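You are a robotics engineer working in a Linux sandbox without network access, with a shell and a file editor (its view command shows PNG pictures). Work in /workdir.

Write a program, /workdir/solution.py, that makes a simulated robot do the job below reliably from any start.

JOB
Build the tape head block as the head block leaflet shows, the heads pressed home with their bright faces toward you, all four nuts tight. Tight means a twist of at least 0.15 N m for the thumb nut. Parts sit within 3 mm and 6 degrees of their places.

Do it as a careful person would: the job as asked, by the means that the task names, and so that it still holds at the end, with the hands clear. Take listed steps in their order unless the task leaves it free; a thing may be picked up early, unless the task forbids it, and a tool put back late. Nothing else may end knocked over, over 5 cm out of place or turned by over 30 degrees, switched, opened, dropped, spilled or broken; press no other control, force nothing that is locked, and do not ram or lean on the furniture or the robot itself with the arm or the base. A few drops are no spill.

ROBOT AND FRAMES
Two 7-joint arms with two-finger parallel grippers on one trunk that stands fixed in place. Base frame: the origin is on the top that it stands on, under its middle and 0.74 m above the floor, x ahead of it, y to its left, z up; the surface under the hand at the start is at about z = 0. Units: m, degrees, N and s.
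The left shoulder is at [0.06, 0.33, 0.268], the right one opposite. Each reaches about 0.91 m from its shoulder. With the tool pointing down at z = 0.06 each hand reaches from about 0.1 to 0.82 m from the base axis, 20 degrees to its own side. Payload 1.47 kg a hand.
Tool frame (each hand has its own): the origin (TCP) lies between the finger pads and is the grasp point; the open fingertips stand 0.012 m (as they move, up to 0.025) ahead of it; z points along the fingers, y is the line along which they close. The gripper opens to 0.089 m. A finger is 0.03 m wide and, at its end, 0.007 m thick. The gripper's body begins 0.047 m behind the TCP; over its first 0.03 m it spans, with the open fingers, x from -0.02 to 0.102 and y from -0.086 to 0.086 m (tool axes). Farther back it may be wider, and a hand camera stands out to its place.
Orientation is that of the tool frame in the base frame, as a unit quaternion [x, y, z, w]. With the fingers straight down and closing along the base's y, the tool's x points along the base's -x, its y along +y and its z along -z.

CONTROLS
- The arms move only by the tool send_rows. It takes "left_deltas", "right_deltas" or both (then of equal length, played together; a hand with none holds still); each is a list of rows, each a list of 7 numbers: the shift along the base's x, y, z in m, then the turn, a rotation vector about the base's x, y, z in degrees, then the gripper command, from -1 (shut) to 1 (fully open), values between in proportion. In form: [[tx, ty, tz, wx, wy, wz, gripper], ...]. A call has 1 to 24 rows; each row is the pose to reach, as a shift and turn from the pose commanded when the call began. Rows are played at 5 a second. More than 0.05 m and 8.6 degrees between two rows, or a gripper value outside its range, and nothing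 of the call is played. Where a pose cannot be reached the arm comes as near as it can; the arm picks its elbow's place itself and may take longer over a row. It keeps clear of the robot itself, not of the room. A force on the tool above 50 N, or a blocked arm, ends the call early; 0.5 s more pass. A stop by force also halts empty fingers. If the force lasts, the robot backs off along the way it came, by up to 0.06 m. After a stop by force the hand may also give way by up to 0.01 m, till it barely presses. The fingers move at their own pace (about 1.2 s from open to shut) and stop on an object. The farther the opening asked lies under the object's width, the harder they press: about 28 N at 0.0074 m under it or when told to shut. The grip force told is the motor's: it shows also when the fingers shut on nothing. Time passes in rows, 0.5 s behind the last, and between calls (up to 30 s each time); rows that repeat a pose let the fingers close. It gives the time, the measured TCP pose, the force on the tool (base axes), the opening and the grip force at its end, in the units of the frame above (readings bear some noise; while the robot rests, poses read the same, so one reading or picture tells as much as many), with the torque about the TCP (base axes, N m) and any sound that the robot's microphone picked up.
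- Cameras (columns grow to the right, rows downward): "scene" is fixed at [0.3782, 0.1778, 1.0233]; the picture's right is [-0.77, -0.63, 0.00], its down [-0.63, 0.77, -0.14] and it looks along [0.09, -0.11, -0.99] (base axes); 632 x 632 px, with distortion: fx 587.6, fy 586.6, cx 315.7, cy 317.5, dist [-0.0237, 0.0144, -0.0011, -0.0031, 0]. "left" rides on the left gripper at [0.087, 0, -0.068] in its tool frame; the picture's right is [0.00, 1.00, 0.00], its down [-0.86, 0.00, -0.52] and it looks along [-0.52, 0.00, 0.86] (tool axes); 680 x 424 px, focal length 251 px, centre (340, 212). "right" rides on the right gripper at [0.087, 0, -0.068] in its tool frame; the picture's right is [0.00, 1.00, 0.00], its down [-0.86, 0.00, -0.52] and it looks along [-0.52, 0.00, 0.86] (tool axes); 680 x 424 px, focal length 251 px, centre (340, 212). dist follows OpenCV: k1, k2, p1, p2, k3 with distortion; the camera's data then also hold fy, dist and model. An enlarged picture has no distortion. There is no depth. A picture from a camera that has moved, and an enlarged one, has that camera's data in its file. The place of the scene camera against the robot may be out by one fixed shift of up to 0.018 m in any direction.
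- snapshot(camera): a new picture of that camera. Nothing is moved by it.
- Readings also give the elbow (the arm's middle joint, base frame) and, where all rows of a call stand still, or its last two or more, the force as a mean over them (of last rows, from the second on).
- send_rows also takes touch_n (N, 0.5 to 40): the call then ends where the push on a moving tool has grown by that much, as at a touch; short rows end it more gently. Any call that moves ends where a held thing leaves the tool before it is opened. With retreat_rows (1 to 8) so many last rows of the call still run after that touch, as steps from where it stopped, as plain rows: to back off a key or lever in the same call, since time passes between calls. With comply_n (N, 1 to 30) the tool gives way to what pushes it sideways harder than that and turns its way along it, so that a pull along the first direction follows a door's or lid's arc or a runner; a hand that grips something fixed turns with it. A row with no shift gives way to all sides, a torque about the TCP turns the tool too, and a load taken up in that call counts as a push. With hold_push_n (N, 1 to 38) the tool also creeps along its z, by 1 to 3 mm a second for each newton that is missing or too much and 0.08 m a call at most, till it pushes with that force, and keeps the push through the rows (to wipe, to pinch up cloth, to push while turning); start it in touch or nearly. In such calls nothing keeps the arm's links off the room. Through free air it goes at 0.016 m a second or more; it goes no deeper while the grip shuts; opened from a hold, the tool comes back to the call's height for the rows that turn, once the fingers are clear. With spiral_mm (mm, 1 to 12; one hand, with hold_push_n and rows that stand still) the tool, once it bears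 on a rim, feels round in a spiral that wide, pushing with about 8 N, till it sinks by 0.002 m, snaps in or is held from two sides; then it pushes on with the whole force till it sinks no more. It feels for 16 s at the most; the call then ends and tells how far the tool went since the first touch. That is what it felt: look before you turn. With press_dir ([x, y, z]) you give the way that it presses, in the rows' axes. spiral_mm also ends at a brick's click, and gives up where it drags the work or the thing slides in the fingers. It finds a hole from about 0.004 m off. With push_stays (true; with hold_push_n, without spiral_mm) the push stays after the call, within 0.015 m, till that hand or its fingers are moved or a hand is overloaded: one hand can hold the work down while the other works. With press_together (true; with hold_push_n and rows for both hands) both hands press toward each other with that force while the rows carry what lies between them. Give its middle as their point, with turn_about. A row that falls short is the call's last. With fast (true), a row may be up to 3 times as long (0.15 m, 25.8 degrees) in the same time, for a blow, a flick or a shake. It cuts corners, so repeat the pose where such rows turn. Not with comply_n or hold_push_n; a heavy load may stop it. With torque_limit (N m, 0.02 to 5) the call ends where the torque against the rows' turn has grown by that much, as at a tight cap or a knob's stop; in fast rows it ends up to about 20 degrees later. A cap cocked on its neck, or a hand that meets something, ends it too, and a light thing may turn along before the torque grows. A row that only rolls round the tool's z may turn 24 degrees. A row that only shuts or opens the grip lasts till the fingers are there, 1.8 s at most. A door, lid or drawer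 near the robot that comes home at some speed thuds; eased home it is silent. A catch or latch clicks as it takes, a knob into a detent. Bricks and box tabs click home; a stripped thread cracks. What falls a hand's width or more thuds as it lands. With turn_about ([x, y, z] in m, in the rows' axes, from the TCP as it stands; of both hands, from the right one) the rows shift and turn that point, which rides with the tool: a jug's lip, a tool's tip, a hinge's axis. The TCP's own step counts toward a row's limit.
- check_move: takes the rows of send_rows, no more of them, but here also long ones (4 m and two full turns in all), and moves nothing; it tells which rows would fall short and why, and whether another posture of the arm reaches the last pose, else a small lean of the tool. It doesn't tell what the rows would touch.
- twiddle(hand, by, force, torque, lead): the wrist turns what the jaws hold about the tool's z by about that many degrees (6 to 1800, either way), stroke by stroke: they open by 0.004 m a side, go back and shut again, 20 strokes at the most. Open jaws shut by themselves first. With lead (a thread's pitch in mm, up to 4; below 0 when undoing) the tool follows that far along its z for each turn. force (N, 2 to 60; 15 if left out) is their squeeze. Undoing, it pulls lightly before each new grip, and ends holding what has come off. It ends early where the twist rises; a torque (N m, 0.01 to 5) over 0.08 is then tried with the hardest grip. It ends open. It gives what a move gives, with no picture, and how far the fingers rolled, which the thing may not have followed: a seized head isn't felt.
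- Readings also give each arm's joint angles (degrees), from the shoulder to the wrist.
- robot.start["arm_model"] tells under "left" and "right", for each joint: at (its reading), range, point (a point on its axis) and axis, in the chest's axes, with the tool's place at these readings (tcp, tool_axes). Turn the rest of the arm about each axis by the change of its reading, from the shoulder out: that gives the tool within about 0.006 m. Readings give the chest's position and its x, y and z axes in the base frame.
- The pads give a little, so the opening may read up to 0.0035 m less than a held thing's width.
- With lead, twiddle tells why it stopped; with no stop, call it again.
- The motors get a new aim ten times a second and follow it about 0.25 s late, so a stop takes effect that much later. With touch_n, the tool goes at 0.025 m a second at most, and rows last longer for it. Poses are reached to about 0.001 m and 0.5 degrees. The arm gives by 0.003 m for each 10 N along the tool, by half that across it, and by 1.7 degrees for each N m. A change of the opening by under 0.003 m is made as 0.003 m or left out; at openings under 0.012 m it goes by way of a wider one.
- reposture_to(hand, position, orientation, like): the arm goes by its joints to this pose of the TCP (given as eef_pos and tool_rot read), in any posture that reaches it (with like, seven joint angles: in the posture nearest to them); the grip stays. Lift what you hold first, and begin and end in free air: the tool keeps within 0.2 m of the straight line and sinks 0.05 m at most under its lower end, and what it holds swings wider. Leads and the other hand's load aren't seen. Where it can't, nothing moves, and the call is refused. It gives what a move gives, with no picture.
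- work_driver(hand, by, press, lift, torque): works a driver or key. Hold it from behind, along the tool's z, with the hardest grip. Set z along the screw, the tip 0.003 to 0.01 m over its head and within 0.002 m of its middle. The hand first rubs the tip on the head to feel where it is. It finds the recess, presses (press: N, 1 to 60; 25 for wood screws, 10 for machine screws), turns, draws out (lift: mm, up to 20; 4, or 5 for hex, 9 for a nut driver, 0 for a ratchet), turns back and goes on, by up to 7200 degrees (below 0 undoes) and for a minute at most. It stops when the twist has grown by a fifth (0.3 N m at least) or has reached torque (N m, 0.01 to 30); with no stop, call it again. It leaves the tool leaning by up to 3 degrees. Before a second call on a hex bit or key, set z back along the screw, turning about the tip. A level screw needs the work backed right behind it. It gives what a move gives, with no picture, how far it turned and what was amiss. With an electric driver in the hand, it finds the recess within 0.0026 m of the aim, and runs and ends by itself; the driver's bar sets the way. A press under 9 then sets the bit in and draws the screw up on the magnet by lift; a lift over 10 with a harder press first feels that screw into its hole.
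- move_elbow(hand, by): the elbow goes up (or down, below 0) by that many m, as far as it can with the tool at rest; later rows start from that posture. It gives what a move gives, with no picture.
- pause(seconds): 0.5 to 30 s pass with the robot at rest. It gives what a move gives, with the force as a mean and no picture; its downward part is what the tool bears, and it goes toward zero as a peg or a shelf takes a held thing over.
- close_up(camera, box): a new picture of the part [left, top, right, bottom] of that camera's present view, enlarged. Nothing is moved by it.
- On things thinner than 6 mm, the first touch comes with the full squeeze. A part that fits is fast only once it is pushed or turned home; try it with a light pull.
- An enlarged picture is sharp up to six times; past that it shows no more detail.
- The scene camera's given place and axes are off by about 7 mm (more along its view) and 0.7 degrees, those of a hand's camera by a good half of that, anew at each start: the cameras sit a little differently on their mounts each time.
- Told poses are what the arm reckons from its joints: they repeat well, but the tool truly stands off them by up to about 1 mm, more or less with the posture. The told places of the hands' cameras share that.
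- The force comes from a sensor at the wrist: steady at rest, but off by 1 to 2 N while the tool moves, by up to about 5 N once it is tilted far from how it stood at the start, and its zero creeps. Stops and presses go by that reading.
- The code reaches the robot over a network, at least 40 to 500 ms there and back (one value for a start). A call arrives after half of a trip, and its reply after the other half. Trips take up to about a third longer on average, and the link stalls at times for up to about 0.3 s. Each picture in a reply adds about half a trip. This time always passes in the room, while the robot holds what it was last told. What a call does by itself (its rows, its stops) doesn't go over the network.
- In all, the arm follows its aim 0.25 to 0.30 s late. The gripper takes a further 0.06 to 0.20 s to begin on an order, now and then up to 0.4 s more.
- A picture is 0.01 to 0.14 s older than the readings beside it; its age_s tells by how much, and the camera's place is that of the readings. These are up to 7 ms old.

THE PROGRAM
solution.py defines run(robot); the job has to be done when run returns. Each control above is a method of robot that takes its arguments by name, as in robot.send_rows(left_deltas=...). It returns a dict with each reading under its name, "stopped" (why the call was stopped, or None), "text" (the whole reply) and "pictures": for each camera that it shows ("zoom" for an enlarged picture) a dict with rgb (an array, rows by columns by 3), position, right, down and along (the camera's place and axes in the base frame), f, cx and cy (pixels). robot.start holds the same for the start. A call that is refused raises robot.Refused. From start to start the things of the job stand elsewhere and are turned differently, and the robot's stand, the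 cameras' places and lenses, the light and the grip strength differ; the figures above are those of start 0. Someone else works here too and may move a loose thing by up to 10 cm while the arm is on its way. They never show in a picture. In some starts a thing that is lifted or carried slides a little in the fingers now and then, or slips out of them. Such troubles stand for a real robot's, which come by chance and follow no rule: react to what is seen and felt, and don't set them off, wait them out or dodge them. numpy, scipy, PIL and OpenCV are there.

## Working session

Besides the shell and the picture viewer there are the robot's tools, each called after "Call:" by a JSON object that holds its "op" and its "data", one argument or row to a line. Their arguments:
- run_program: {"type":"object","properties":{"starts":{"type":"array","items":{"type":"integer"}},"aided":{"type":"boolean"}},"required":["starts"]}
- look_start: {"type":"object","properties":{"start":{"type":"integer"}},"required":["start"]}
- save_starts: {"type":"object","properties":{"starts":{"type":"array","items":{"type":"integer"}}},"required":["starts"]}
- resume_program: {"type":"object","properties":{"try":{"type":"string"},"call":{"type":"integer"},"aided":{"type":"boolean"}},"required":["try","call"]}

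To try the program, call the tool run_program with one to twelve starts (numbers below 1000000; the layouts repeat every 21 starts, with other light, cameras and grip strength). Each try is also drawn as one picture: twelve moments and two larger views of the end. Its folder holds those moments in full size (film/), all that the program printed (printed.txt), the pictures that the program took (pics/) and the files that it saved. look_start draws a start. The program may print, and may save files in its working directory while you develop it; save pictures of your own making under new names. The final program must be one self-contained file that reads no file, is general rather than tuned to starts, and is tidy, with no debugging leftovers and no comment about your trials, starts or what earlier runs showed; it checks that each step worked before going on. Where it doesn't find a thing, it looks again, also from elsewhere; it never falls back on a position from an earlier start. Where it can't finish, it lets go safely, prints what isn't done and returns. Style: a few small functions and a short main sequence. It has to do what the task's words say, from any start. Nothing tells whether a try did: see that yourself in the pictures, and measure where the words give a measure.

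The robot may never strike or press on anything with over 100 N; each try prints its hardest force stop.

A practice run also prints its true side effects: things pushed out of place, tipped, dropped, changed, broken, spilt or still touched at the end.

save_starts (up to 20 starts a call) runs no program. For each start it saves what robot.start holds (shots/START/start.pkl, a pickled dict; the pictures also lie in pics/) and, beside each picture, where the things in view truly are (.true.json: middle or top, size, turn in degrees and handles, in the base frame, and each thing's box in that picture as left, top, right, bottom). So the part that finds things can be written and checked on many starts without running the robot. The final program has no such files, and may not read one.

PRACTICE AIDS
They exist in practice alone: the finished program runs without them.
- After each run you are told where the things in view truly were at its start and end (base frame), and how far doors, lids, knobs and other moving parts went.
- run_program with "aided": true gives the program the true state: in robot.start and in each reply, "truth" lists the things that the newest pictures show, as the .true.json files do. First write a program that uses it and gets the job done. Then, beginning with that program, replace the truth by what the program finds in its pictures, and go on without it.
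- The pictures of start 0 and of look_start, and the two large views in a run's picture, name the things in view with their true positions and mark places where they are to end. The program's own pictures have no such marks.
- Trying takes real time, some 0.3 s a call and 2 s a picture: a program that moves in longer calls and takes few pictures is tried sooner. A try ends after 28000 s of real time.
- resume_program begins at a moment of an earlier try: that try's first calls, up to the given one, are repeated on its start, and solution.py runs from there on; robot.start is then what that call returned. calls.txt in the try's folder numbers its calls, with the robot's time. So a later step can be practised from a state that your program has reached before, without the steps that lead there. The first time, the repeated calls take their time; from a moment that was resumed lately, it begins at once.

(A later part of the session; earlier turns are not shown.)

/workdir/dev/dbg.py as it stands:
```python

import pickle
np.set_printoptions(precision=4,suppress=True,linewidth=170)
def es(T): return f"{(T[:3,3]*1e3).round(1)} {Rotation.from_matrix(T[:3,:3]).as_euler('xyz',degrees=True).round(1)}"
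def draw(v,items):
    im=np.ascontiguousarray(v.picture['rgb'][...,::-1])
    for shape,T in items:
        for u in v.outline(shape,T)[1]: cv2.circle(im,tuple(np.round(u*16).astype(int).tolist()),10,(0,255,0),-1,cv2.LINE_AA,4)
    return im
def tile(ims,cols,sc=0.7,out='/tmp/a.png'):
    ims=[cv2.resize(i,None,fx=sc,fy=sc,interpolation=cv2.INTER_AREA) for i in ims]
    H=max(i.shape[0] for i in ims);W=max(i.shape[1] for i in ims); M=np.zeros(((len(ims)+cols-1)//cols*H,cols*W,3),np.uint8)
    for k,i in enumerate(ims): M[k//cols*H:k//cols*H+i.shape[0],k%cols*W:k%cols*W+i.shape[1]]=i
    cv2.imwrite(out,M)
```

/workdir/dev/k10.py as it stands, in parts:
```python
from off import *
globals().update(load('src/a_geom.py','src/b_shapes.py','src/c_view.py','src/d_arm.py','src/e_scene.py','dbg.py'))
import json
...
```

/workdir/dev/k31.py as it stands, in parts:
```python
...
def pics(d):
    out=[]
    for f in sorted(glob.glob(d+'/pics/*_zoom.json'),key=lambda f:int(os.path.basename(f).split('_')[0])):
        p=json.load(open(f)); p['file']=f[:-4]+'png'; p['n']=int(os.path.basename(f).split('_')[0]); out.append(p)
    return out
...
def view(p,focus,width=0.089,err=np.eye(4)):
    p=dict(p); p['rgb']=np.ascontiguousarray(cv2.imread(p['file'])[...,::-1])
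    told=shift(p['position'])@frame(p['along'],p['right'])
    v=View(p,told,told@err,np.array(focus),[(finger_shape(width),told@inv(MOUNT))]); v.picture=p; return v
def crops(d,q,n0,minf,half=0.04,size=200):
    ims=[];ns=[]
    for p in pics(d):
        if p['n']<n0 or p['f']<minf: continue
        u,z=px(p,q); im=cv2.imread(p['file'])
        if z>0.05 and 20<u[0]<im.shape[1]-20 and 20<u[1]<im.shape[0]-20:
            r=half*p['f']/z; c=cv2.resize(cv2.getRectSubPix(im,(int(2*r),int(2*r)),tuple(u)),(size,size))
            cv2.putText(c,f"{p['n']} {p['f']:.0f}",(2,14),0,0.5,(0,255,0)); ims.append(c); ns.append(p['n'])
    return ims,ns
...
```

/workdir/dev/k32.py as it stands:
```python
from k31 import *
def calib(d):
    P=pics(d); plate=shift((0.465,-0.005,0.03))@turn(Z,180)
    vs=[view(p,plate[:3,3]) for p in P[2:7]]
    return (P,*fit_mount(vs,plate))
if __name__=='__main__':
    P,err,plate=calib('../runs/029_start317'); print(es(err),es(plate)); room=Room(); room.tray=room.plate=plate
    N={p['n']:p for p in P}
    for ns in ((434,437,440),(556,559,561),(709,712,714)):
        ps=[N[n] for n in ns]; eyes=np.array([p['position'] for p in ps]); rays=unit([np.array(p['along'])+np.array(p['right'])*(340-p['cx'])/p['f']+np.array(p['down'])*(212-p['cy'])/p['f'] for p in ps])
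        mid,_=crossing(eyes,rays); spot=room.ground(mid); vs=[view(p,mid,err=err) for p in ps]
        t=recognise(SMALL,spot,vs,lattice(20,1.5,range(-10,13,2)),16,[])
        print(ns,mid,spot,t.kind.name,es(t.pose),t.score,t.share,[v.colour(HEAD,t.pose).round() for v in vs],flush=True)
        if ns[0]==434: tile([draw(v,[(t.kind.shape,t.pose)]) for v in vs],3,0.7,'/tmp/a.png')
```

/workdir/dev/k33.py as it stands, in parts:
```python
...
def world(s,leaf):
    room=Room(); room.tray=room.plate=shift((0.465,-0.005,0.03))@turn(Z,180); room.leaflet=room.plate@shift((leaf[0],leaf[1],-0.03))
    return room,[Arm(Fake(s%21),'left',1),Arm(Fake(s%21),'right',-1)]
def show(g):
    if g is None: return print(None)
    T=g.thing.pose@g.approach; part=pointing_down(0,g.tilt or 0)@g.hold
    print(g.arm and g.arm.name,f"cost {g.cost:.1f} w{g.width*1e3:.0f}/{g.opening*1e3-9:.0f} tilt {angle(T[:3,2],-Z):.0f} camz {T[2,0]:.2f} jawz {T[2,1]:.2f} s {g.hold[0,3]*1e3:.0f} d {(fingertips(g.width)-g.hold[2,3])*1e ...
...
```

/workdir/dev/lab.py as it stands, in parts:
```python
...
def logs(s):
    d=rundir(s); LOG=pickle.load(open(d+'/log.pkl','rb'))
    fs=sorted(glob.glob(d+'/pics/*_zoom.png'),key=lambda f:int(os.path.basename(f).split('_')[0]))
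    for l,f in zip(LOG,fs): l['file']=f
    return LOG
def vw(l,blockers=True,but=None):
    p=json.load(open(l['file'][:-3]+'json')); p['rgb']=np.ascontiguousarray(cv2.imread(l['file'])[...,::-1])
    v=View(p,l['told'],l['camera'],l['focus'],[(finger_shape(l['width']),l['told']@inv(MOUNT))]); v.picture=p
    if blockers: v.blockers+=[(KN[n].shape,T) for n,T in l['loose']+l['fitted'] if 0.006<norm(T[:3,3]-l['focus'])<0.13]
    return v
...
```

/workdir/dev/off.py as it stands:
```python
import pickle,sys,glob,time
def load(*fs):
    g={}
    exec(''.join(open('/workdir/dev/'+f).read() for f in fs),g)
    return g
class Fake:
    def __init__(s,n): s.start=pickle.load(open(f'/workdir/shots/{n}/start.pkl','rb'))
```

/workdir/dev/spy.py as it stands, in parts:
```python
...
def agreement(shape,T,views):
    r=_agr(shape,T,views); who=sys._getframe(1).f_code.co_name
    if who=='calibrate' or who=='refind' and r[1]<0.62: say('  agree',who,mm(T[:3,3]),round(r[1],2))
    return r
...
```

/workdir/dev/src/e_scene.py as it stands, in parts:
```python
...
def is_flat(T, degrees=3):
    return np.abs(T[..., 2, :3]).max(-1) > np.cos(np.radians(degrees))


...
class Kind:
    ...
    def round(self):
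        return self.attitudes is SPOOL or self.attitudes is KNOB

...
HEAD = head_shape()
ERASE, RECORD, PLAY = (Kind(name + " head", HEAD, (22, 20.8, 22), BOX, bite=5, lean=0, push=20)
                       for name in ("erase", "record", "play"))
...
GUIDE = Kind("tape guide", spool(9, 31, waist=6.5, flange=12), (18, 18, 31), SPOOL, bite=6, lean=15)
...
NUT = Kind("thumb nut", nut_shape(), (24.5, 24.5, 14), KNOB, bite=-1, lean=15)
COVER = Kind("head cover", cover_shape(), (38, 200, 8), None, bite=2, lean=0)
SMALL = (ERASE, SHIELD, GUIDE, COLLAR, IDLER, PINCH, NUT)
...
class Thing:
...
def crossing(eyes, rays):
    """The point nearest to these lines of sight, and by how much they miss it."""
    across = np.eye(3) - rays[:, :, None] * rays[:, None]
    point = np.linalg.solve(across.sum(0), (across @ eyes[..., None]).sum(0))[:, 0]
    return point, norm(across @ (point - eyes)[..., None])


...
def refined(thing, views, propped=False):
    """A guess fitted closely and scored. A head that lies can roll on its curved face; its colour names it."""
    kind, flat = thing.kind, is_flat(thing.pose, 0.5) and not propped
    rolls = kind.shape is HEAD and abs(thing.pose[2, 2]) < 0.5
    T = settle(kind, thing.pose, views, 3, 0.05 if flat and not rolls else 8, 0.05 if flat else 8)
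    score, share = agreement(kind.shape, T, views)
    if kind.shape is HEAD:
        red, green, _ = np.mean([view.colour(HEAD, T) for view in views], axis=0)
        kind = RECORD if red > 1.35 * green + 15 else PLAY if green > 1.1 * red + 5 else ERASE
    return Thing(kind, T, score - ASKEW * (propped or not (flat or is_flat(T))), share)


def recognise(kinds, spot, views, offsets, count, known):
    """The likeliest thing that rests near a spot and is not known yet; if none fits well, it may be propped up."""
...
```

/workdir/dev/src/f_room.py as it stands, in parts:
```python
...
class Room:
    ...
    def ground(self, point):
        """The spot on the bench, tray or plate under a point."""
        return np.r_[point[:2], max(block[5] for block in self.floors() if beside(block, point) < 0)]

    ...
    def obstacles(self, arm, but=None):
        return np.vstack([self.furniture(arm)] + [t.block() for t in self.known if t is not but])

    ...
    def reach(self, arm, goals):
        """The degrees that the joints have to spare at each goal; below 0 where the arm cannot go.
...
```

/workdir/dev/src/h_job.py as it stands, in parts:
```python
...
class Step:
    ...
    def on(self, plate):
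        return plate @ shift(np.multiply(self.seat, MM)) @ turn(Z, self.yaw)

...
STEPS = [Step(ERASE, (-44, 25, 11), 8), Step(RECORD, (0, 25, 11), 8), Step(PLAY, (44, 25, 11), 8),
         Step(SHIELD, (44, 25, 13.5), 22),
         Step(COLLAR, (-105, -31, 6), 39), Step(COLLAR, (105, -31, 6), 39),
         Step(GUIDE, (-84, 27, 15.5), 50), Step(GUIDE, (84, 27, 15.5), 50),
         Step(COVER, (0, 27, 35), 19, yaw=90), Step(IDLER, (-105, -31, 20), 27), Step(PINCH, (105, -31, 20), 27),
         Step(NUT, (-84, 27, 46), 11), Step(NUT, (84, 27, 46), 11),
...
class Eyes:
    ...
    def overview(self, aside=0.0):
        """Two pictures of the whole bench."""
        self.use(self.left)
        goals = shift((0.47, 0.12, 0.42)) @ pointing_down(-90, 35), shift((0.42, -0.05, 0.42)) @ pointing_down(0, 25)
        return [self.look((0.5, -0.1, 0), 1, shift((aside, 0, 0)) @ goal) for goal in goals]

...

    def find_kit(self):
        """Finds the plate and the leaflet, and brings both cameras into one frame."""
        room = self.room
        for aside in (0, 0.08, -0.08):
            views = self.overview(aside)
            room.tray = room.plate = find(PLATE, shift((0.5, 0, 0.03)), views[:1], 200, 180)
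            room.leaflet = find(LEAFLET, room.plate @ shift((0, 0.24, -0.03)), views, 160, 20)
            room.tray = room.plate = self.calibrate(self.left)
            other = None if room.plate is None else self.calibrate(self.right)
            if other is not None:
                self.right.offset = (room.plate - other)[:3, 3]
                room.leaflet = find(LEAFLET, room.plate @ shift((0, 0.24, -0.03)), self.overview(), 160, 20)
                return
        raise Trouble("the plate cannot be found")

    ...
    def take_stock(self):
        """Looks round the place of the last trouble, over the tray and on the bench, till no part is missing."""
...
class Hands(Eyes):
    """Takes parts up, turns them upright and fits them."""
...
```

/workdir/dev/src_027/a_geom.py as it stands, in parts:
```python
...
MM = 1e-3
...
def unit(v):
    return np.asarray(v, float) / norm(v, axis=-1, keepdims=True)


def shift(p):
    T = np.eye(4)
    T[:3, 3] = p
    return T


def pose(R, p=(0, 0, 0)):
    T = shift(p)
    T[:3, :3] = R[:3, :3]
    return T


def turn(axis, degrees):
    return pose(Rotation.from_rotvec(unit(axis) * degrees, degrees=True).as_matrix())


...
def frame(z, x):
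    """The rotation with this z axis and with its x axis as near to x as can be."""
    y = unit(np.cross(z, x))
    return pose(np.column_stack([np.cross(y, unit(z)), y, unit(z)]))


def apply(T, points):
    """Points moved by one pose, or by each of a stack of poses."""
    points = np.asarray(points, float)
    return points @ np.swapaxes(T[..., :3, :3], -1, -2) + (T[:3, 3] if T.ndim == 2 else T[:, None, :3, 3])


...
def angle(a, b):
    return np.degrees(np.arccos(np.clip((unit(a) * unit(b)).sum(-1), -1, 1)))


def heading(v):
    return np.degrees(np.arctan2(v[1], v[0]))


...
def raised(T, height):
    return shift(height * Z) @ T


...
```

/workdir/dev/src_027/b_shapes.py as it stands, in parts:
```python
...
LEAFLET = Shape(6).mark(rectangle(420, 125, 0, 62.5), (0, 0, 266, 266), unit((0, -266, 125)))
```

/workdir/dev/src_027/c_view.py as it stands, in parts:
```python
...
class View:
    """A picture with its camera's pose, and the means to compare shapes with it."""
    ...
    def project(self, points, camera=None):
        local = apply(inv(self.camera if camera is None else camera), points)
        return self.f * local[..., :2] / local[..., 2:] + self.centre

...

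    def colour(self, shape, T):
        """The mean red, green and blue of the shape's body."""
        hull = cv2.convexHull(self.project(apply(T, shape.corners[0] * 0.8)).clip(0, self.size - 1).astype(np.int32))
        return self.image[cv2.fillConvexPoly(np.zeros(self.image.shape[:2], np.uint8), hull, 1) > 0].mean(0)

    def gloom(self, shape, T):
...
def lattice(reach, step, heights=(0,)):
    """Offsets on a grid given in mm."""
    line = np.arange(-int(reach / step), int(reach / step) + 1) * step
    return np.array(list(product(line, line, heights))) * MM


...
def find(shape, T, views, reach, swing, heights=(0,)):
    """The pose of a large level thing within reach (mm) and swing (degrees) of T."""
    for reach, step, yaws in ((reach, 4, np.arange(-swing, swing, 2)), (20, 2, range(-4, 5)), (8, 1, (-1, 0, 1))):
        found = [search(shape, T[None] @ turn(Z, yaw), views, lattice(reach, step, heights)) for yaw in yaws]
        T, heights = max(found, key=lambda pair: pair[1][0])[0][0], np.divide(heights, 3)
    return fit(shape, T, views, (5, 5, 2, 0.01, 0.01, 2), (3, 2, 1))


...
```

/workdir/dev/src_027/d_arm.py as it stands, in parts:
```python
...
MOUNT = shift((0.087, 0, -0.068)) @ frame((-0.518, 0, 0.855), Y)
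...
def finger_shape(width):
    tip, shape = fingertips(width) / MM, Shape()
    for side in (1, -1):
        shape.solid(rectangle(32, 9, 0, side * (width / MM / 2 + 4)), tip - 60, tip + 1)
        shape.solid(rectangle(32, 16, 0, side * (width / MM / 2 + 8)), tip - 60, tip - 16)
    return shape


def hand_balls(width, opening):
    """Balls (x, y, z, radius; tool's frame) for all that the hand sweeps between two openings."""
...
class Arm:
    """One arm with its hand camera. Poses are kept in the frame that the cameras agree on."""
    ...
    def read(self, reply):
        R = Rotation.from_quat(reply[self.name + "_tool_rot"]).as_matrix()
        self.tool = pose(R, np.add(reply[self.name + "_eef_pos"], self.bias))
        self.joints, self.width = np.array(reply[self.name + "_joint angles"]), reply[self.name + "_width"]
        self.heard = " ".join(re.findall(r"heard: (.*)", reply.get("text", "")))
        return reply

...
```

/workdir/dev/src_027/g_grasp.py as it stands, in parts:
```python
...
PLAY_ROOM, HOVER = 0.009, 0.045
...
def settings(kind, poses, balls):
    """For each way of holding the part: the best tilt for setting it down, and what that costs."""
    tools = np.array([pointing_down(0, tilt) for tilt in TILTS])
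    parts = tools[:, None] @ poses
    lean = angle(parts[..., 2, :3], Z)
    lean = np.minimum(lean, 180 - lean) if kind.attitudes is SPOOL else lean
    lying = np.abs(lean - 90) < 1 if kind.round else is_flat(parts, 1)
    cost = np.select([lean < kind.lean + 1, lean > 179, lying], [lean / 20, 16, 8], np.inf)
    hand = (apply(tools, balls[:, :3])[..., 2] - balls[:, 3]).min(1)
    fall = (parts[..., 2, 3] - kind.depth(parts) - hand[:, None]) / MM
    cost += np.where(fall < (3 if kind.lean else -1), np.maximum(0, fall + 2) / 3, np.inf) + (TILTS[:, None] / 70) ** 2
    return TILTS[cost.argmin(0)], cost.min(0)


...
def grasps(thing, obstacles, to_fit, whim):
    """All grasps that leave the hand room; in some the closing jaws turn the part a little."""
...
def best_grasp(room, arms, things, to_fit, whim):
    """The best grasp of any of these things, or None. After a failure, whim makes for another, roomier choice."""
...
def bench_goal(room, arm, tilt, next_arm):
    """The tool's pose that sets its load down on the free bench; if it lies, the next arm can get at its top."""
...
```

View /tmp/b.png

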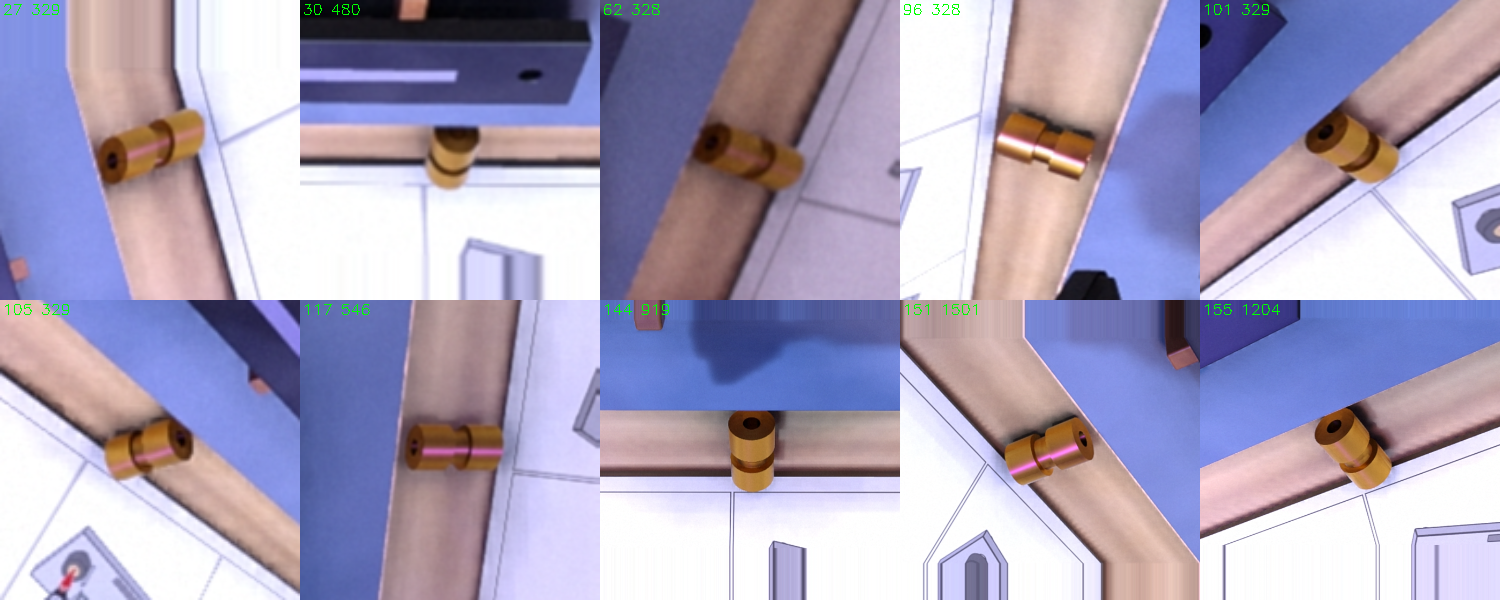

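```bash
cd /workdir/dev; cp -r src src_029; cat > k34.py <<'E'
from k32 import *
from k33 import world,show
P,err,plate=calib('../runs/029_start316'); plate=pose(frame(Z,plate[:3,0]),plate[:3,3]); room,arms=world(316,(0,0.24)); room.tray=room.plate=plate
ov=[view(p,(0.5,-0.1,0),err=err) for p in P[12:14]]
room.leaflet=find(LEAFLET,plate@shift((0,0.24,-0.03)),ov,160,20); print(es(plate),es(room.leaflet))
N={p['n']:p for p in P}; mid=np.array([0.538,-0.221,0.01]); vs=[view(N[n],mid,err=err) for n in (144,151,155)]
t=recognise(SMALL,room.ground(mid),vs,lattice(20,1.5,range(-10,13,2)),16,[]); print(t.kind.name,es(t.pose),t.score,t.share)
pickle.dump((plate,room.leaflet,t.pose),open('g316.pkl','wb'))
room.loose=[t]; gs=sorted(grasps(t,room.obstacles(arms[0],t),True,0),key=lambda g:g.cost); print(len(gs))
for g in gs[:10]: show(g); print([(room.reach(a,(t.pose@g.approach)[None]),room.reach(a,raised((t.pose@g.approach)[None],0.09))) for a in arms])
E
cat > k35.py <<'E'
from lab import *
rows=[]
def feats(v,T):
    hull=cv2.convexHull(v.project(apply(T,HEAD.corners[0]*0.8)).clip(0,v.size-1).astype(np.int32))
    return v.image[cv2.fillConvexPoly(np.zeros(v.image.shape[:2],np.uint8),hull,1)>0]
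for d in sorted(glob.glob('../runs/02[57]_*')):
    L=logs(d); done=set()
    for i,l in enumerate(L):
        for n,T in l['loose']:
            key=(n,tuple((T[:3,3]*100).round()))
            if 'head' in n and 'cover' not in n and key not in done and i>3 and L[i-1]['by']=='look_round' and norm(L[i-1]['focus']-T[:3,3])<0.035:
                done.add(key); rows.append((d[-3:],l['n'],n,T[2,1],[feats(vw(x,False),T)[::7] for x in L[i-3:i]]))
pickle.dump(rows,open('heads.pkl','wb')); print(len(rows))
E
(./py k35.py > /tmp/o35 2>&1 &) ; ./py k34.py; sleep 5; cat /tmp/o35
```

```text
[465.9  -6.5  29.5] [   0.     0.  -179.8] [ 532.3 -244.3   -0.1] [   0.     0.  -179.7]
tape guide [ 539.6 -222.3    8.8] [90.  -0.  -0.2] 84.5207720255469 0.9068792235830969
45
None cost 6.5 w18/18 tilt 15 camz -0.26 jawz -0.00 s -0 d 2.5 put 60 lean 165
[(array([30.6503]), array([28.3197])), (array([35.0665]), array([46.9219]))]
None cost 6.9 w18/18 tilt 15 camz -0.26 jawz -0.00 s -4 d 2.5 put 60 lean 165
[(array([31.9671]), array([29.7764])), (array([35.1612]), array([46.9785]))]
None cost 7.2 w18/18 tilt 30 camz -0.50 jawz -0.00 s 0 d -0.0 put 60 lean 180
[(array([25.0787]), array([31.9805])), (array([48.8328]), array([58.7056]))]
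None cost 7.6 w18/18 tilt 15 camz -0.26 jawz -0.00 s 0 d 5.0 put 60 lean 165
[(array([30.3932]), array([28.2372])), (array([34.7356]), array([46.552]))]
None cost 8.2 w18/18 tilt 15 camz -0.26 jawz -0.00 s -4 d 0.0 put 60 lean 165
[(array([32.2119]), array([29.8512])), (array([35.4927]), array([47.3485]))]
None cost 8.2 w18/18 tilt 30 camz 0.50 jawz -0.00 s -0 d 0.0 put -45 lean 165
[(array([25.0747]), array([31.9745])), (array([25.5893]), array([31.5792]))]
None cost 9.1 w18/18 tilt 45 camz 0.71 jawz -0.00 s -4 d 0.0 put -30 lean 165
[(array([24.7986]), array([27.6249])), (array([18.4852]), array([24.5023]))]
None cost 9.2 w18/18 tilt 45 camz 0.71 jawz -0.00 s -8 d 2.5 put -30 lean 165
[(array([24.7079]), array([27.5829])), (array([18.583]), array([24.679]))]
None cost 10.5 w18/18 tilt 30 camz -0.50 jawz -0.00 s 4 d 2.5 put 45 lean 165
[(array([25.2885]), array([32.1909])), (array([48.4545]), array([58.33]))]
None cost 10.6 w18/18 tilt 0 camz 0.00 jawz -0.00 s -0 d 2.5 put 0 lean 90
[(array([-90.]), array([-90.])), (array([25.8821]), array([39.1332]))]
212
```

```bash
cd /workdir/dev; cat > k36.py <<'E'
from k32 import *
from k33 import world,show
plate,leaf,T=pickle.load(open('g316.pkl','rb')); room,arms=world(316,(0,0.24)); room.tray=room.plate=plate; room.leaflet=leaf
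t=Thing(GUIDE,T); room.loose=[t,Thing(COVER,shift((0.466,-0.126,0.027))@turn(Z,90)),Thing(NUT,shift((0.636,-0.125,0.017)))]
room.fitted=[Thing(s.kind,s.on(plate)) for s in STEPS[:7]]
show(best_grasp(room,arms,[t],True,0))
for dy in (0.002,0.004,0.006):
    room.leaflet=shift((0,dy,0))@leaf; show(best_grasp(room,arms,[t],True,0))
P=pics('../runs/029_start316'); print([(p['n'],round(p['f']),np.round(p['position'],2).tolist()) for p in P[:22]])
E
./py k36.py; ./py - <<'E'
import pickle,numpy as np
rows=pickle.load(open('/workdir/dev/heads.pkl','rb')); out={}
for s,n,k,up,F in rows:
    red=np.mean([np.mean((f[:,0]>1.7*f[:,1]+10)&(f[:,0]>1.1*f[:,2])) for f in F]); green=np.mean([np.mean((f[:,1]>1.3*f[:,0]+5)&(f[:,1]>0.9*f[:,2])) for f in F])
    m=np.mean([f.mean(0) for f in F],0)
    out.setdefault(k,[]).append((round(red,2),round(green,2),s,n,round(up,1),m.round().tolist()))
for k,v in out.items():
    print(k,len(v)); print(' red  ',[x[:5] for x in sorted(v)[:3]],[x[:5] for x in sorted(v)[-3:]]); v=sorted(v,key=lambda x:x[1]); print(' green',[x[:5] for x in v[:4]],[x[:5] for x in v[-3:]])
E
```

```text
left cost 6.5 w18/18 tilt 15 camz -0.26 jawz -0.00 s -0 d 2.5 put 60 lean 165
left cost 7.0 w18/18 tilt 15 camz -0.26 jawz -0.00 s -4 d 2.5 put 60 lean 165
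left cost 7.0 w18/18 tilt 15 camz -0.26 jawz -0.00 s -4 d 2.5 put 60 lean 165
left cost 7.6 w18/18 tilt 15 camz -0.26 jawz -0.00 s -4 d 2.5 put 60 lean 165
[(15, 251, [0.47, 0.09, 0.52]), (18, 251, [0.47, -0.05, 0.52]), (21, 515, [0.4, -0.17, 0.21]), (23, 463, [0.48, 0.05, 0.28]), (27, 329, [0.49, -0.01, 0.28]), (30, 480, [0.46, 0.17, 0.21]), (32, 555, [0.46, 0.02, 0.28]), (49, 512, [0.4, 0.16, 0.2]), (55, 464, [0.49, -0.06, 0.27]), (62, 328, [0.49, 0.0, 0.28]), (69, 482, [0.47, -0.19, 0.2]), (73, 555, [0.47, -0.03, 0.28]), (84, 251, [0.47, 0.09, 0.53]), (87, 251, [0.47, -0.05, 0.52]), (89, 251, [0.47, 0.09, 0.53]), (92, 251, [0.47, -0.05, 0.52]), (96, 328, [0.35, -0.19, 0.16]), (101, 329, [0.58, -0.06, 0.16]), (105, 329, [0.35, -0.06, 0.16]), (109, 546, [0.15, -0.06, 0.37]), (113, 549, [0.36, -0.06, 0.37]), (117, 546, [0.57, -0.06, 0.37])]
record head 69
 red   [(np.float64(0.62), np.float64(0.0), '278', 349, np.float64(-1.0)), (np.float64(0.62), np.float64(0.0), '302', 380, np.float64(-1.0)), (np.float64(0.67), np.float64(0.0), '295', 446, np.float64(-1.0))] [(np.float64(1.0), np.float64(0.0), '303', 490, np.float64(1.0)), (np.float64(1.0), np.float64(0.0), '304', 413, np.float64(1.0)), (np.float64(1.0), np.float64(0.0), '305', 219, np.float64(1.0))]
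 green [(np.float64(0.99), np.float64(0.0), '274', 125, np.float64(1.0)), (np.float64(0.93), np.float64(0.0), '274', 322, np.float64(-0.0)), (np.float64(0.96), np.float64(0.0), '275', 205, np.float64(1.0)), (np.float64(0.78), np.float64(0.0), '275', 307, np.float64(-0.0))] [(np.float64(0.9), np.float64(0.0), '304', 481, np.float64(-0.0)), (np.float64(1.0), np.float64(0.0), '305', 219, np.float64(1.0)), (np.float64(0.91), np.float64(0.0), '305', 343, np.float64(-0.0))]
play head 66
 red   [(np.float64(0.0), np.float64(0.47), '291', 539, np.float64(-0.0)), (np.float64(0.0), np.float64(0.53), '295', 552, np.float64(-0.0)), (np.float64(0.0), np.float64(0.54), '275', 372, np.float64(-0.0))] [(np.float64(0.06), np.float64(0.86), '286', 409, np.float64(1.0)), (np.float64(0.07), np.float64(0.43), '286', 143, np.float64(-0.0)), (np.float64(0.07), np.float64(0.6), '285', 428, np.float64(1.0))]
 green [(np.float64(0.07), np.float64(0.43), '286', 143, np.float64(-0.0)), (np.float64(0.0), np.float64(0.47), '291', 539, np.float64(-0.0)), (np.float64(0.05), np.float64(0.48), '286', 386, np.float64(-0.0)), (np.float64(0.0), np.float64(0.53), '295', 552, np.float64(-0.0))] [(np.float64(0.0), np.float64(0.99), '274', 150, np.float64(1.0)), (np.float64(0.0), np.float64(0.99), '295', 146, np.float64(1.0)), (np.float64(0.0), np.float64(1.0), '291', 133, np.float64(1.0))]
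erase head 77
 red   [(np.float64(0.0), np.float64(0.0), '274', 279, np.float64(-0.0)), (np.float64(0.0), np.float64(0.0), '275', 224, np.float64(0.6)), (np.float64(0.0), np.float64(0.0), '275', 264, np.float64(-0.0))] [(np.float64(0.05), np.float64(0.0), '305', 246, np.float64(1.0)), (np.float64(0.06), np.float64(0.0), '284', 271, np.float64(1.0)), (np.float64(0.13), np.float64(0.0), '288', 121, np.float64(-0.0))]
 green [(np.float64(0.03), np.float64(0.0), '274', 183, np.float64(0.0)), (np.float64(0.02), np.float64(0.0), '274', 260, np.float64(1.0)), (np.float64(0.0), np.float64(0.0), '274', 279, np.float64(-0.0)), (np.float64(0.0), np.float64(0.0), '275', 224, np.float64(0.6))] [(np.float64(0.05), np.float64(0.0), '305', 246, np.float64(1.0)), (np.float64(0.0), np.float64(0.0), '305', 267, np.float64(0.0)), (np.float64(0.0), np.float64(0.38), '278', 509, np.float64(-1.0))]
```

```bash
cd /workdir/dev; cat > k37.py <<'E'
from k31 import *
from k33 import show
P=iter(pics('../runs/029_start316')); cur=[None]
h=Hands(Fake(1)); h.room.travel=lambda a,g:None
def look(arm,points,margin=0.0):
    p=dict(next(P)); cur[0]=p['n']; p['rgb']=np.ascontiguousarray(cv2.imread(p['file'])[...,::-1]); points=np.reshape(points,(-1,3))
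    told=shift(p['position']+arm.offset)@frame(p['along'],p['right']); v=View(p,told,told@arm.mount_error,points.mean(0),[(finger_shape(arm.width),told@inv(MOUNT))]); v.picture=p
    if p['n']>140: print(p['n'],points.mean(0),v.project(points.mean(0)))
    return v
Arm.look=look
h.find_kit(); print(es(h.room.plate),es(h.room.leaflet),flush=True)
ins=h.inspect
def inspect(k,spot,*a):
    t=ins(k,spot,*a); print(cur,spot,t and (t.kind.name,es(t.pose),t.score,t.share),flush=True)
    if t and t.kind is GUIDE and t.at[1]<-0.2: show(best_grasp(h.room,(h.left,h.right),[t],True,0)); pickle.dump((h.room.plate,h.room.leaflet,t.pose),open('g316b.pkl','wb')); raise SystemExit
    if cur[0]>160: raise SystemExit
    return t
h.inspect=inspect; h.take_stock()
E
(timeout 150 ./py k37.py > /tmp/o37 2>&1 &); sleep 1
python3 - <<'E'
def sub(p,a,b):
    s=open(p).read(); assert s.count(a)==1,(p,a); open(p,'w').write(s.replace(a,b))
sub('src/c_view.py','''    def colour(self, shape, T):
        """The mean red, green and blue of the shape's body."""
''','''    def colours(self, shape, T):
        """The shares of the shape's body that look red and green."""
''')
sub('src/c_view.py','''        return self.image[cv2.fillConvexPoly(np.zeros(self.image.shape[:2], np.uint8), hull, 1) > 0].mean(0)
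''','''        r, g, b = self.image[cv2.fillConvexPoly(np.zeros(self.image.shape[:2], np.uint8), hull, 1) > 0].T
        return np.mean((r > 1.7 * g + 10) & (r > 1.1 * b)), np.mean((g > 1.3 * r + 5) & (g > 0.9 * b))
''')
sub('src/e_scene.py','''        red, green, _ = np.mean([view.colour(HEAD, T) for view in views], axis=0)
        kind = RECORD if red > 1.35 * green + 15 else PLAY if green > 1.1 * red + 5 else ERASE
''','''        red, green = np.mean([view.colours(HEAD, T) for view in views], axis=0)
        kind = RECORD if red > 0.28 else PLAY if green > 0.12 else ERASE
''')
sub('src/g_grasp.py','''    lying = np.abs(lean - 90) < 1 if kind.round else is_flat(parts, 1)
    cost = np.select([lean < kind.lean + 1, lean > 179, lying], [lean / 20, 16, 8], np.inf)
''','''    lying = np.abs(lean - 90) < 1 if kind.round else is_flat(parts, 1)
    on_rim = (kind is NUT) & (np.abs(lean - 105) < 1)
    cost = np.select([lean < kind.lean + 1, lean > 179, lying, on_rim], [lean / 20, 16 + 12 * kind.round, 8, 11], np.inf)
''')
E
cat > k38.py <<'E'
from k33 import *
room,arms=world(310,(0,0.24))
for at in ((0.565,0.166,0.007),(0.565,0.166,0.0062),(0.565,0.166,0.008),(0.3,-0.1,0.017),(0.8,0.0,0.017)):
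    t=Thing(NUT,shift(at)@turn(X,180)); room.loose=[t]
    g=best_grasp(room,arms,[t],True,0); show(g)
    arm=g.arm; room.loose=[]; arm.load=Thing(NUT,g.hold); arm.width=0.024; arm.opening=0
    try: print(es(bench_goal(room,arm,g.tilt,arms[0])))
    except Trouble as e: print(e)
    arm.load=None
t=Thing(NUT,shift((0.565,0.166,0.007))@turn(X,180))
for g in sorted(grasps(t,room.obstacles(arms[0],t),True,0),key=lambda g:g.cost)[::24][:8]: show(g)
E
./py k38.py; sed -i 's/v.colour(HEAD,t.pose).round()/np.round(v.colours(HEAD,t.pose),2)/' k32.py; ./py k32.py; cat /tmp/o37
```

```text
left cost 17.8 w24/24 tilt 60 camz 0.87 jawz -0.00 s -12 d 5.0 put -15 lean 105
[503.3 179.4  29.4] [180.  15.  60.]
left cost 18.5 w24/24 tilt 60 camz 0.87 jawz -0.00 s -12 d 2.5 put -15 lean 105
[503.7 180.   31.8] [180.  15.  60.]
left cost 16.5 w24/24 tilt 60 camz 0.87 jawz -0.00 s -8 d 2.5 put -30 lean 90
[434.  180.6  27.3] [180.  30.  60.]
left cost 18.5 w24/24 tilt 60 camz 0.87 jawz 0.00 s -12 d 5.0 put -15 lean 105
[503.3 179.4  29.4] [180.  15.  60.]
left cost 18.0 w24/24 tilt 60 camz 0.87 jawz 0.00 s -12 d 5.0 put -15 lean 105
[503.3 179.4  29.4] [-180.   15.   60.]
None cost 17.5 w24/24 tilt 60 camz 0.87 jawz 0.00 s -12 d 5.0 put -15 lean 105
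None cost 18.1 w24/24 tilt 60 camz 0.87 jawz 0.00 s -12 d 2.5 put -15 lean 105
None cost 19.0 w24/24 tilt 15 camz -0.26 jawz 0.00 s 0 d 2.5 put 60 lean 105
None cost 19.3 w24/24 tilt 45 camz 0.71 jawz 0.00 s -12 d 2.5 put -30 lean 105
None cost 21.5 w24/24 tilt 60 camz 0.87 jawz -0.00 s -12 d 5.0 put -15 lean 105
None cost 21.8 w24/24 tilt 60 camz 0.87 jawz 0.00 s -12 d 5.0 put -15 lean 105
None cost 22.2 w24/24 tilt 60 camz 0.87 jawz 0.00 s -12 d 2.5 put -15 lean 105
None cost 22.6 w24/24 tilt 60 camz 0.87 jawz 0.00 s -12 d 5.0 put -15 lean 105
[-0.5  5.  -3.8] [-0.3  0.1  0.3] [466.6  -4.8  29.2] [  0.2   0.1 180. ]
(434, 437, 440) [0.6334 0.0973 0.0017] [ 0.6334  0.0973 -0.0008] record head [632.3  99.2  10.8] [-90.    0.1  71.7] 67.20690850535483 0.7239562192511104 [array([0.63, 0.  ]), array([0.58, 0.  ]), array([0.62, 0.  ])]
(556, 559, 561) [0.6529 0.119  0.0026] [ 0.6529  0.119  -0.0008] record head [632.6  98.8  10.8] [-91.2  -0.4  74.1] 75.29078238002633 0.7995596162130374 [array([0.47, 0.  ]), array([0.74, 0.  ]), array([0.59, 0.  ])]
(709, 712, 714) [0.6367 0.1221 0.0017] [ 0.6367  0.1221 -0.0008] record head [633.4 101.2   7.7] [  86.7   89.  -109.3] 32.966669037874375 0.5755053305043218 [array([0.66, 0.  ]), array([0.52, 0.  ]), array([0.49, 0.  ])]
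[465.9  -6.5  29.5] [   0.     0.  -179.8] [ 549.1 -199.5    3.4] [  -0.     0.  -179.8]
[105] [ 0.4662 -0.1256  0.0207] ('head cover', '[ 465.8 -126.1   26.8] [-0.3 -0.  90.1]', np.float64(400.3137030775674), np.float64(0.891291541470255))
[129] [0.1997 0.0383 0.0095] ('pinch roller', '[205.9  43.8  17. ] [-0.  -0.  87.2]', np.float64(87.11083494108914), np.float64(0.7342828357673253))
142 [ 0.7625 -0.1513  0.0205] [338.3063 211.2319]
[142] [ 0.7625 -0.1513  0.0095] ('idler roller', '[ 761.7 -148.9   18.7] [ 0.  -0.  48.8]', np.float64(122.8548296698551), np.float64(0.937056028412126))
```

```bash
cd /workdir/dev; pkill -f k37.py; python3 - <<'E'
def sub(p,a,b):
    s=open(p).read(); assert s.count(a)==1,(p,a); open(p,'w').write(s.replace(a,b))
sub('src/h_job.py','''    def find_kit(self):
''','''    def find_leaflet(self, views):
        """The leaflet stands behind the tray, whose back edge must not be taken for its foot."""
        tray = self.room.tray
        found = [find(LEAFLET, tray @ shift((x * MM, 0.24, -0.03)), views, 20, 10) for x in range(-160, 161, 40)]
        self.room.leaflet = max(found, key=lambda T: ((inv(tray) @ T)[1, 3] > 0.21, agreement(LEAFLET, T, views)))

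    def find_kit(self):
''')
sub('src/h_job.py','''            room.leaflet = find(LEAFLET, room.plate @ shift((0, 0.24, -0.03)), views, 160, 20)
''','''            self.find_leaflet(views)
''')
sub('src/h_job.py','''                room.leaflet = find(LEAFLET, room.plate @ shift((0, 0.24, -0.03)), self.overview(), 160, 20)
''','''                self.find_leaflet(self.overview())
''')
sub('src/g_grasp.py','''    on_rim = (kind is NUT) & (np.abs(lean - 105) < 1)
    cost = np.select([lean < kind.lean + 1, lean > 179, lying, on_rim], [lean / 20, 16 + 12 * kind.round, 8, 11], np.inf)
''','''    on_rim, inverted = (kind is NUT) & (np.abs(lean - 105) < 1), 28 if kind is NUT else 16
    cost = np.select([lean < kind.lean + 1, lean > 179, lying, on_rim], [lean / 20, inverted, 8, 11], np.inf)
''')
sub('src/g_grasp.py','''    """For each way of holding the part: the best tilt for setting it down, and what that costs."""
''','''    """For each way of holding the part: the best tilt for setting it down, and what that costs.

    A nut that is upside down is turned over by way of its rim, on which it settles from a slight lean.
    """
''')
E
cat > k39.py <<'E'
from k31 import *
import time
TR={306:581,307:453,308:465,309:478,310:416,311:471,312:476,313:414,314:456,316:530,317:457,320:484}
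TY={306:-334,307:-333,308:-332,309:-335,310:-329,311:-340,312:-339,313:-331,314:-338,316:-338,317:-330,320:-325}
cur=[None]
def look(arm,points,margin=0.0):
    p=dict(next(cur[0])); p['rgb']=np.ascontiguousarray(cv2.imread(p['file'])[...,::-1]); points=np.reshape(points,(-1,3))
    told=shift(p['position']+arm.offset)@frame(p['along'],p['right']); v=View(p,told,told@arm.mount_error,points.mean(0),[(finger_shape(arm.width),told@inv(MOUNT))]); v.picture=p
    return v
Arm.look=look
for s in map(int,sys.argv[1:]):
    cur[0]=iter(pics(f'../runs/029_start{s}')); h=Hands(Fake(s%21)); h.room.travel=lambda a,g:None; f=h.find_leaflet; out=[]
    def fl(views):
        t0=time.time(); f(views); T=h.room.leaflet; m=apply(T,(0,0.093,0))*1e3; out.append(f'{m[0]-TR[s]:.0f} {m[1]-TY[s]:.0f} z{T[2,3]*1e3:.0f} y{heading(T[:3,0]):.0f} a{agreement(LEAFLET,T,views)[1]:.2f} {time.time()-t0:.0f}s')
    h.find_leaflet=fl; h.find_kit(); print(s,out,flush=True)
E
(./py k39.py 316 306 307 308 309 310 > /tmp/o39a 2>&1 &); ./py - <<'E'
from k31 import *
P=[p for p in pics('../runs/029_start306') if 380<p['n']<720 and p['f']>800][:96]
ims=[]
for p in P:
    im=cv2.imread(p['file']); h,w=im.shape[:2]; c=cv2.resize(im[:,(w-h)//2:(w+h)//2],(130,130),interpolation=cv2.INTER_AREA); cv2.putText(c,f"{p['n']}",(2,14),0,0.5,(0,255,0)); ims.append(c)
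tile(ims,12,1,'/tmp/b.png')
E
timeout 75 ./py k39.py 311 312 313 314 317 320; cat /tmp/o39a
```

```text
311 ['-1 8 z5 y-180 a0.67 1s', '-4 4 z-1 y-179 a0.72 1s']
312 ['-0 2 z-4 y-180 a0.68 1s', '-1 2 z1 y-180 a0.68 2s']
313 ['2 -1 z1 y-177 a0.59 1s', '-2 1 z2 y-178 a0.70 1s']
314 ['7 4 z5 y179 a0.59 1s', '0 -1 z3 y178 a0.73 2s']
316 ['-1 -1 z-0 y-180 a0.75 1s', '2 1 z-0 y-180 a0.75 1s']
306 ['1 3 z5 y-178 a0.80 1s', '-1 1 z2 y-178 a0.78 1s']
307 ['-4 -1 z8 y-179 a0.72 1s', '-1 1 z2 y-180 a0.72 1s']
308 ['110 2 z-3 y-180 a0.61 1s', '-3 -1 z1 y180 a0.71 1s']
309 ['106 2 z-11 y179 a0.64 1s', '1 -0 z-0 y180 a0.71 1s']
```

View /tmp/b.png

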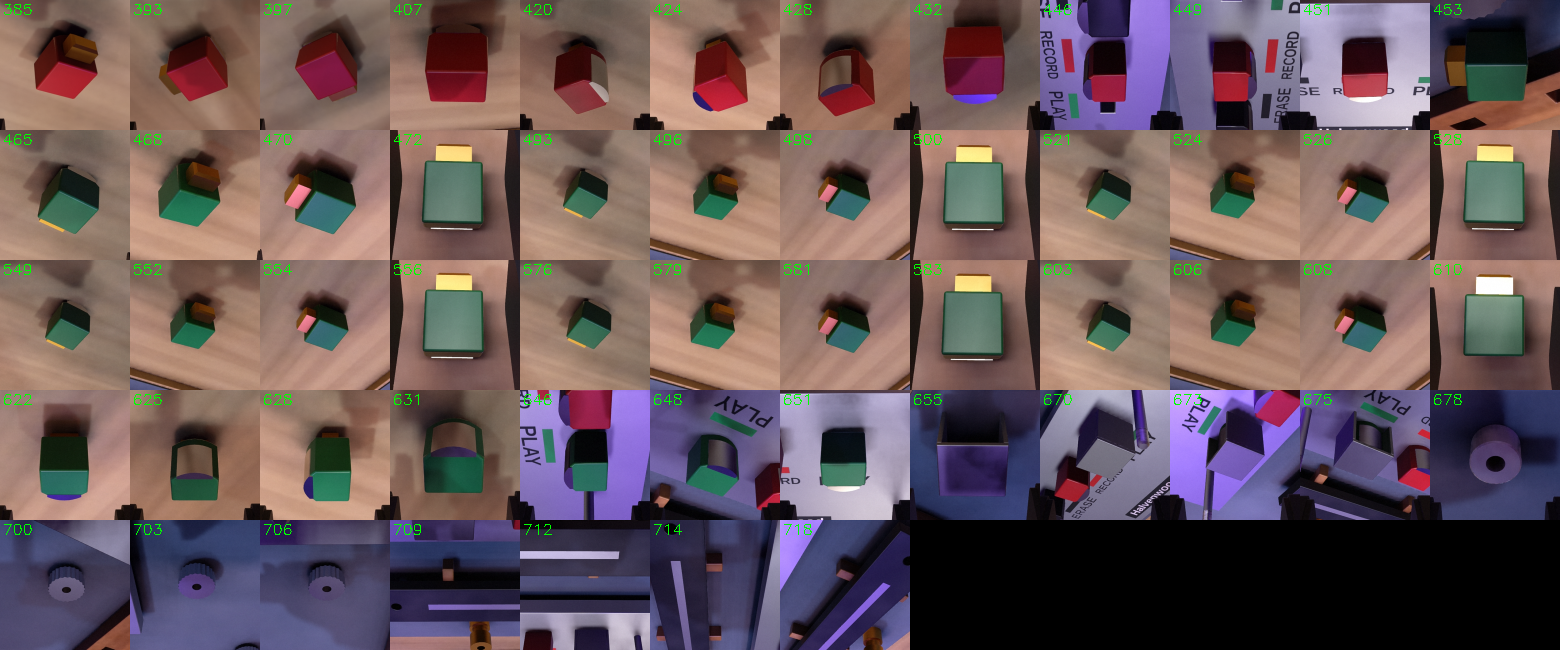

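```bash
cd /workdir/dev; cat > k40.py <<'E'
from k31 import *
from k33 import show
cur=[None]; AL=pics('../runs/029_start306'); N={p['n']:p for p in AL}
def look(arm,points,margin=0.0):
    p=dict(next(cur[0])); p['rgb']=np.ascontiguousarray(cv2.imread(p['file'])[...,::-1]); points=np.reshape(points,(-1,3))
    told=shift(p['position']+arm.offset)@frame(p['along'],p['right']); v=View(p,told,told@arm.mount_error,points.mean(0),[(finger_shape(arm.width),told@inv(MOUNT))]); v.picture=p
    return v
Arm.look=look; cur[0]=iter(AL); h=Hands(Fake(306%21)); h.room.travel=lambda a,g:None; h.find_kit(); room=h.room; err=h.left.mount_error
for ns,f in (((465,468,470),472),((493,496,498),500),((603,606,608),610)):
    ps=[N[n] for n in ns]; eyes=np.array([p['position'] for p in ps]); rays=unit([np.array(p['along'])+np.array(p['right'])*(340-p['cx'])/p['f']+np.array(p['down'])*(212-p['cy'])/p['f'] for p in ps])
    mid,_=crossing(eyes,rays); vs=[view(p,mid,err=err) for p in ps]
    t=recognise(SMALL,room.ground(mid),vs,lattice(20,1.5,range(-10,13,2)),16,[]); print(t.kind.name,es(t.pose),t.score,t.share)
    p=N[f]; tool=shift(p['position'])@frame(p['along'],p['right'])@inv(MOUNT); print(' tool',es(tool),'tilt',angle(tool[:3,2],-Z),'camz',tool[2,0],'part in tool at goal',apply(inv(raised(tool,-HOVER)),t.at)*1e3,'low',((apply(raised(tool,-HOVER),hand_balls(.022,.031)[:,:3])[:,2]-hand_balls(.022,.031)[:,3]).min())*1e3)
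    room.loose=[t]; show(best_grasp(room,(h.left,h.right),[t],True,0))
    if f==472: tile([draw(v,[(t.kind.shape,t.pose)]) for v in vs+[view(p,mid,0.031,err)]],2,0.8,'/tmp/a.png')
E
./py k40.py; cat /tmp/o39a | tail -1; sed -n 432,450p ../runs/029_start306/calls.txt | tr '\n' ';'
```

```text
play head [541.  162.9   9.6] [90.   4.1  0.9] 65.66827433509995 0.7599447844973657
 tool [547.  148.5  72.1] [-170.5  -59.7   83. ] tilt 60.208930744441915 camz 0.8638211004745069 part in tool at goal [-8.2466 -4.1778 21.5039] low -0.04441756224606713
left cost 6.4 w22/22 tilt 60 camz 0.86 jawz -0.07 s -8 d 2.5 put -30 lean 0
play head [541.  162.8   9.6] [90.   6.1 -0.1] 61.42206188057921 0.7355362639007125
 tool [546.9 148.2  72.1] [-170.5  -59.9   82.3] tilt 60.355616467392046 camz 0.8651560781525677 part in tool at goal [-8.2334 -4.2433 21.6754] low 0.039560877950265555
left cost 7.0 w22/22 tilt 60 camz 0.86 jawz -0.11 s -12 d 5.0 put -30 lean 0
play head [541.2 162.7   9.8] [90.   4.3  0.6] 61.435143162428936 0.7364405456194447
 tool [547.  145.7  76.7] [-173.6  -44.9   86.4] tilt 45.25314706183204 camz 0.7058690393211219 part in tool at goal [-3.7125 -3.7889 27.8971] low 1.975831621893253
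left cost 6.3 w22/22 tilt 60 camz 0.86 jawz -0.07 s -8 d 2.5 put -30 lean 0
310 ['-0 5 z1 y-179 a0.67 1s', '-1 2 z1 y-178 a0.71 1s']
432 1131.3 s send_rows;433 1132.2 s move_elbow;434 1134.5 s send_rows;435 1134.5 s close_up;436 1135.6 s move_elbow;437 1140.2 s send_rows;438 1144.6 s send_rows;439 1144.7 s close_up;440 1150.8 s send_rows;441 1150.9 s close_up;442 1157.5 s send_rows;443 1157.6 s close_up;444 1162.4 s send_rows;445 1164.7 s send_rows;446 1164.7 s close_up;447 1168.5 s send_rows;448 1168.6 s close_up;449 1180.2 s send_rows;450 1180.2 s close_up;
```

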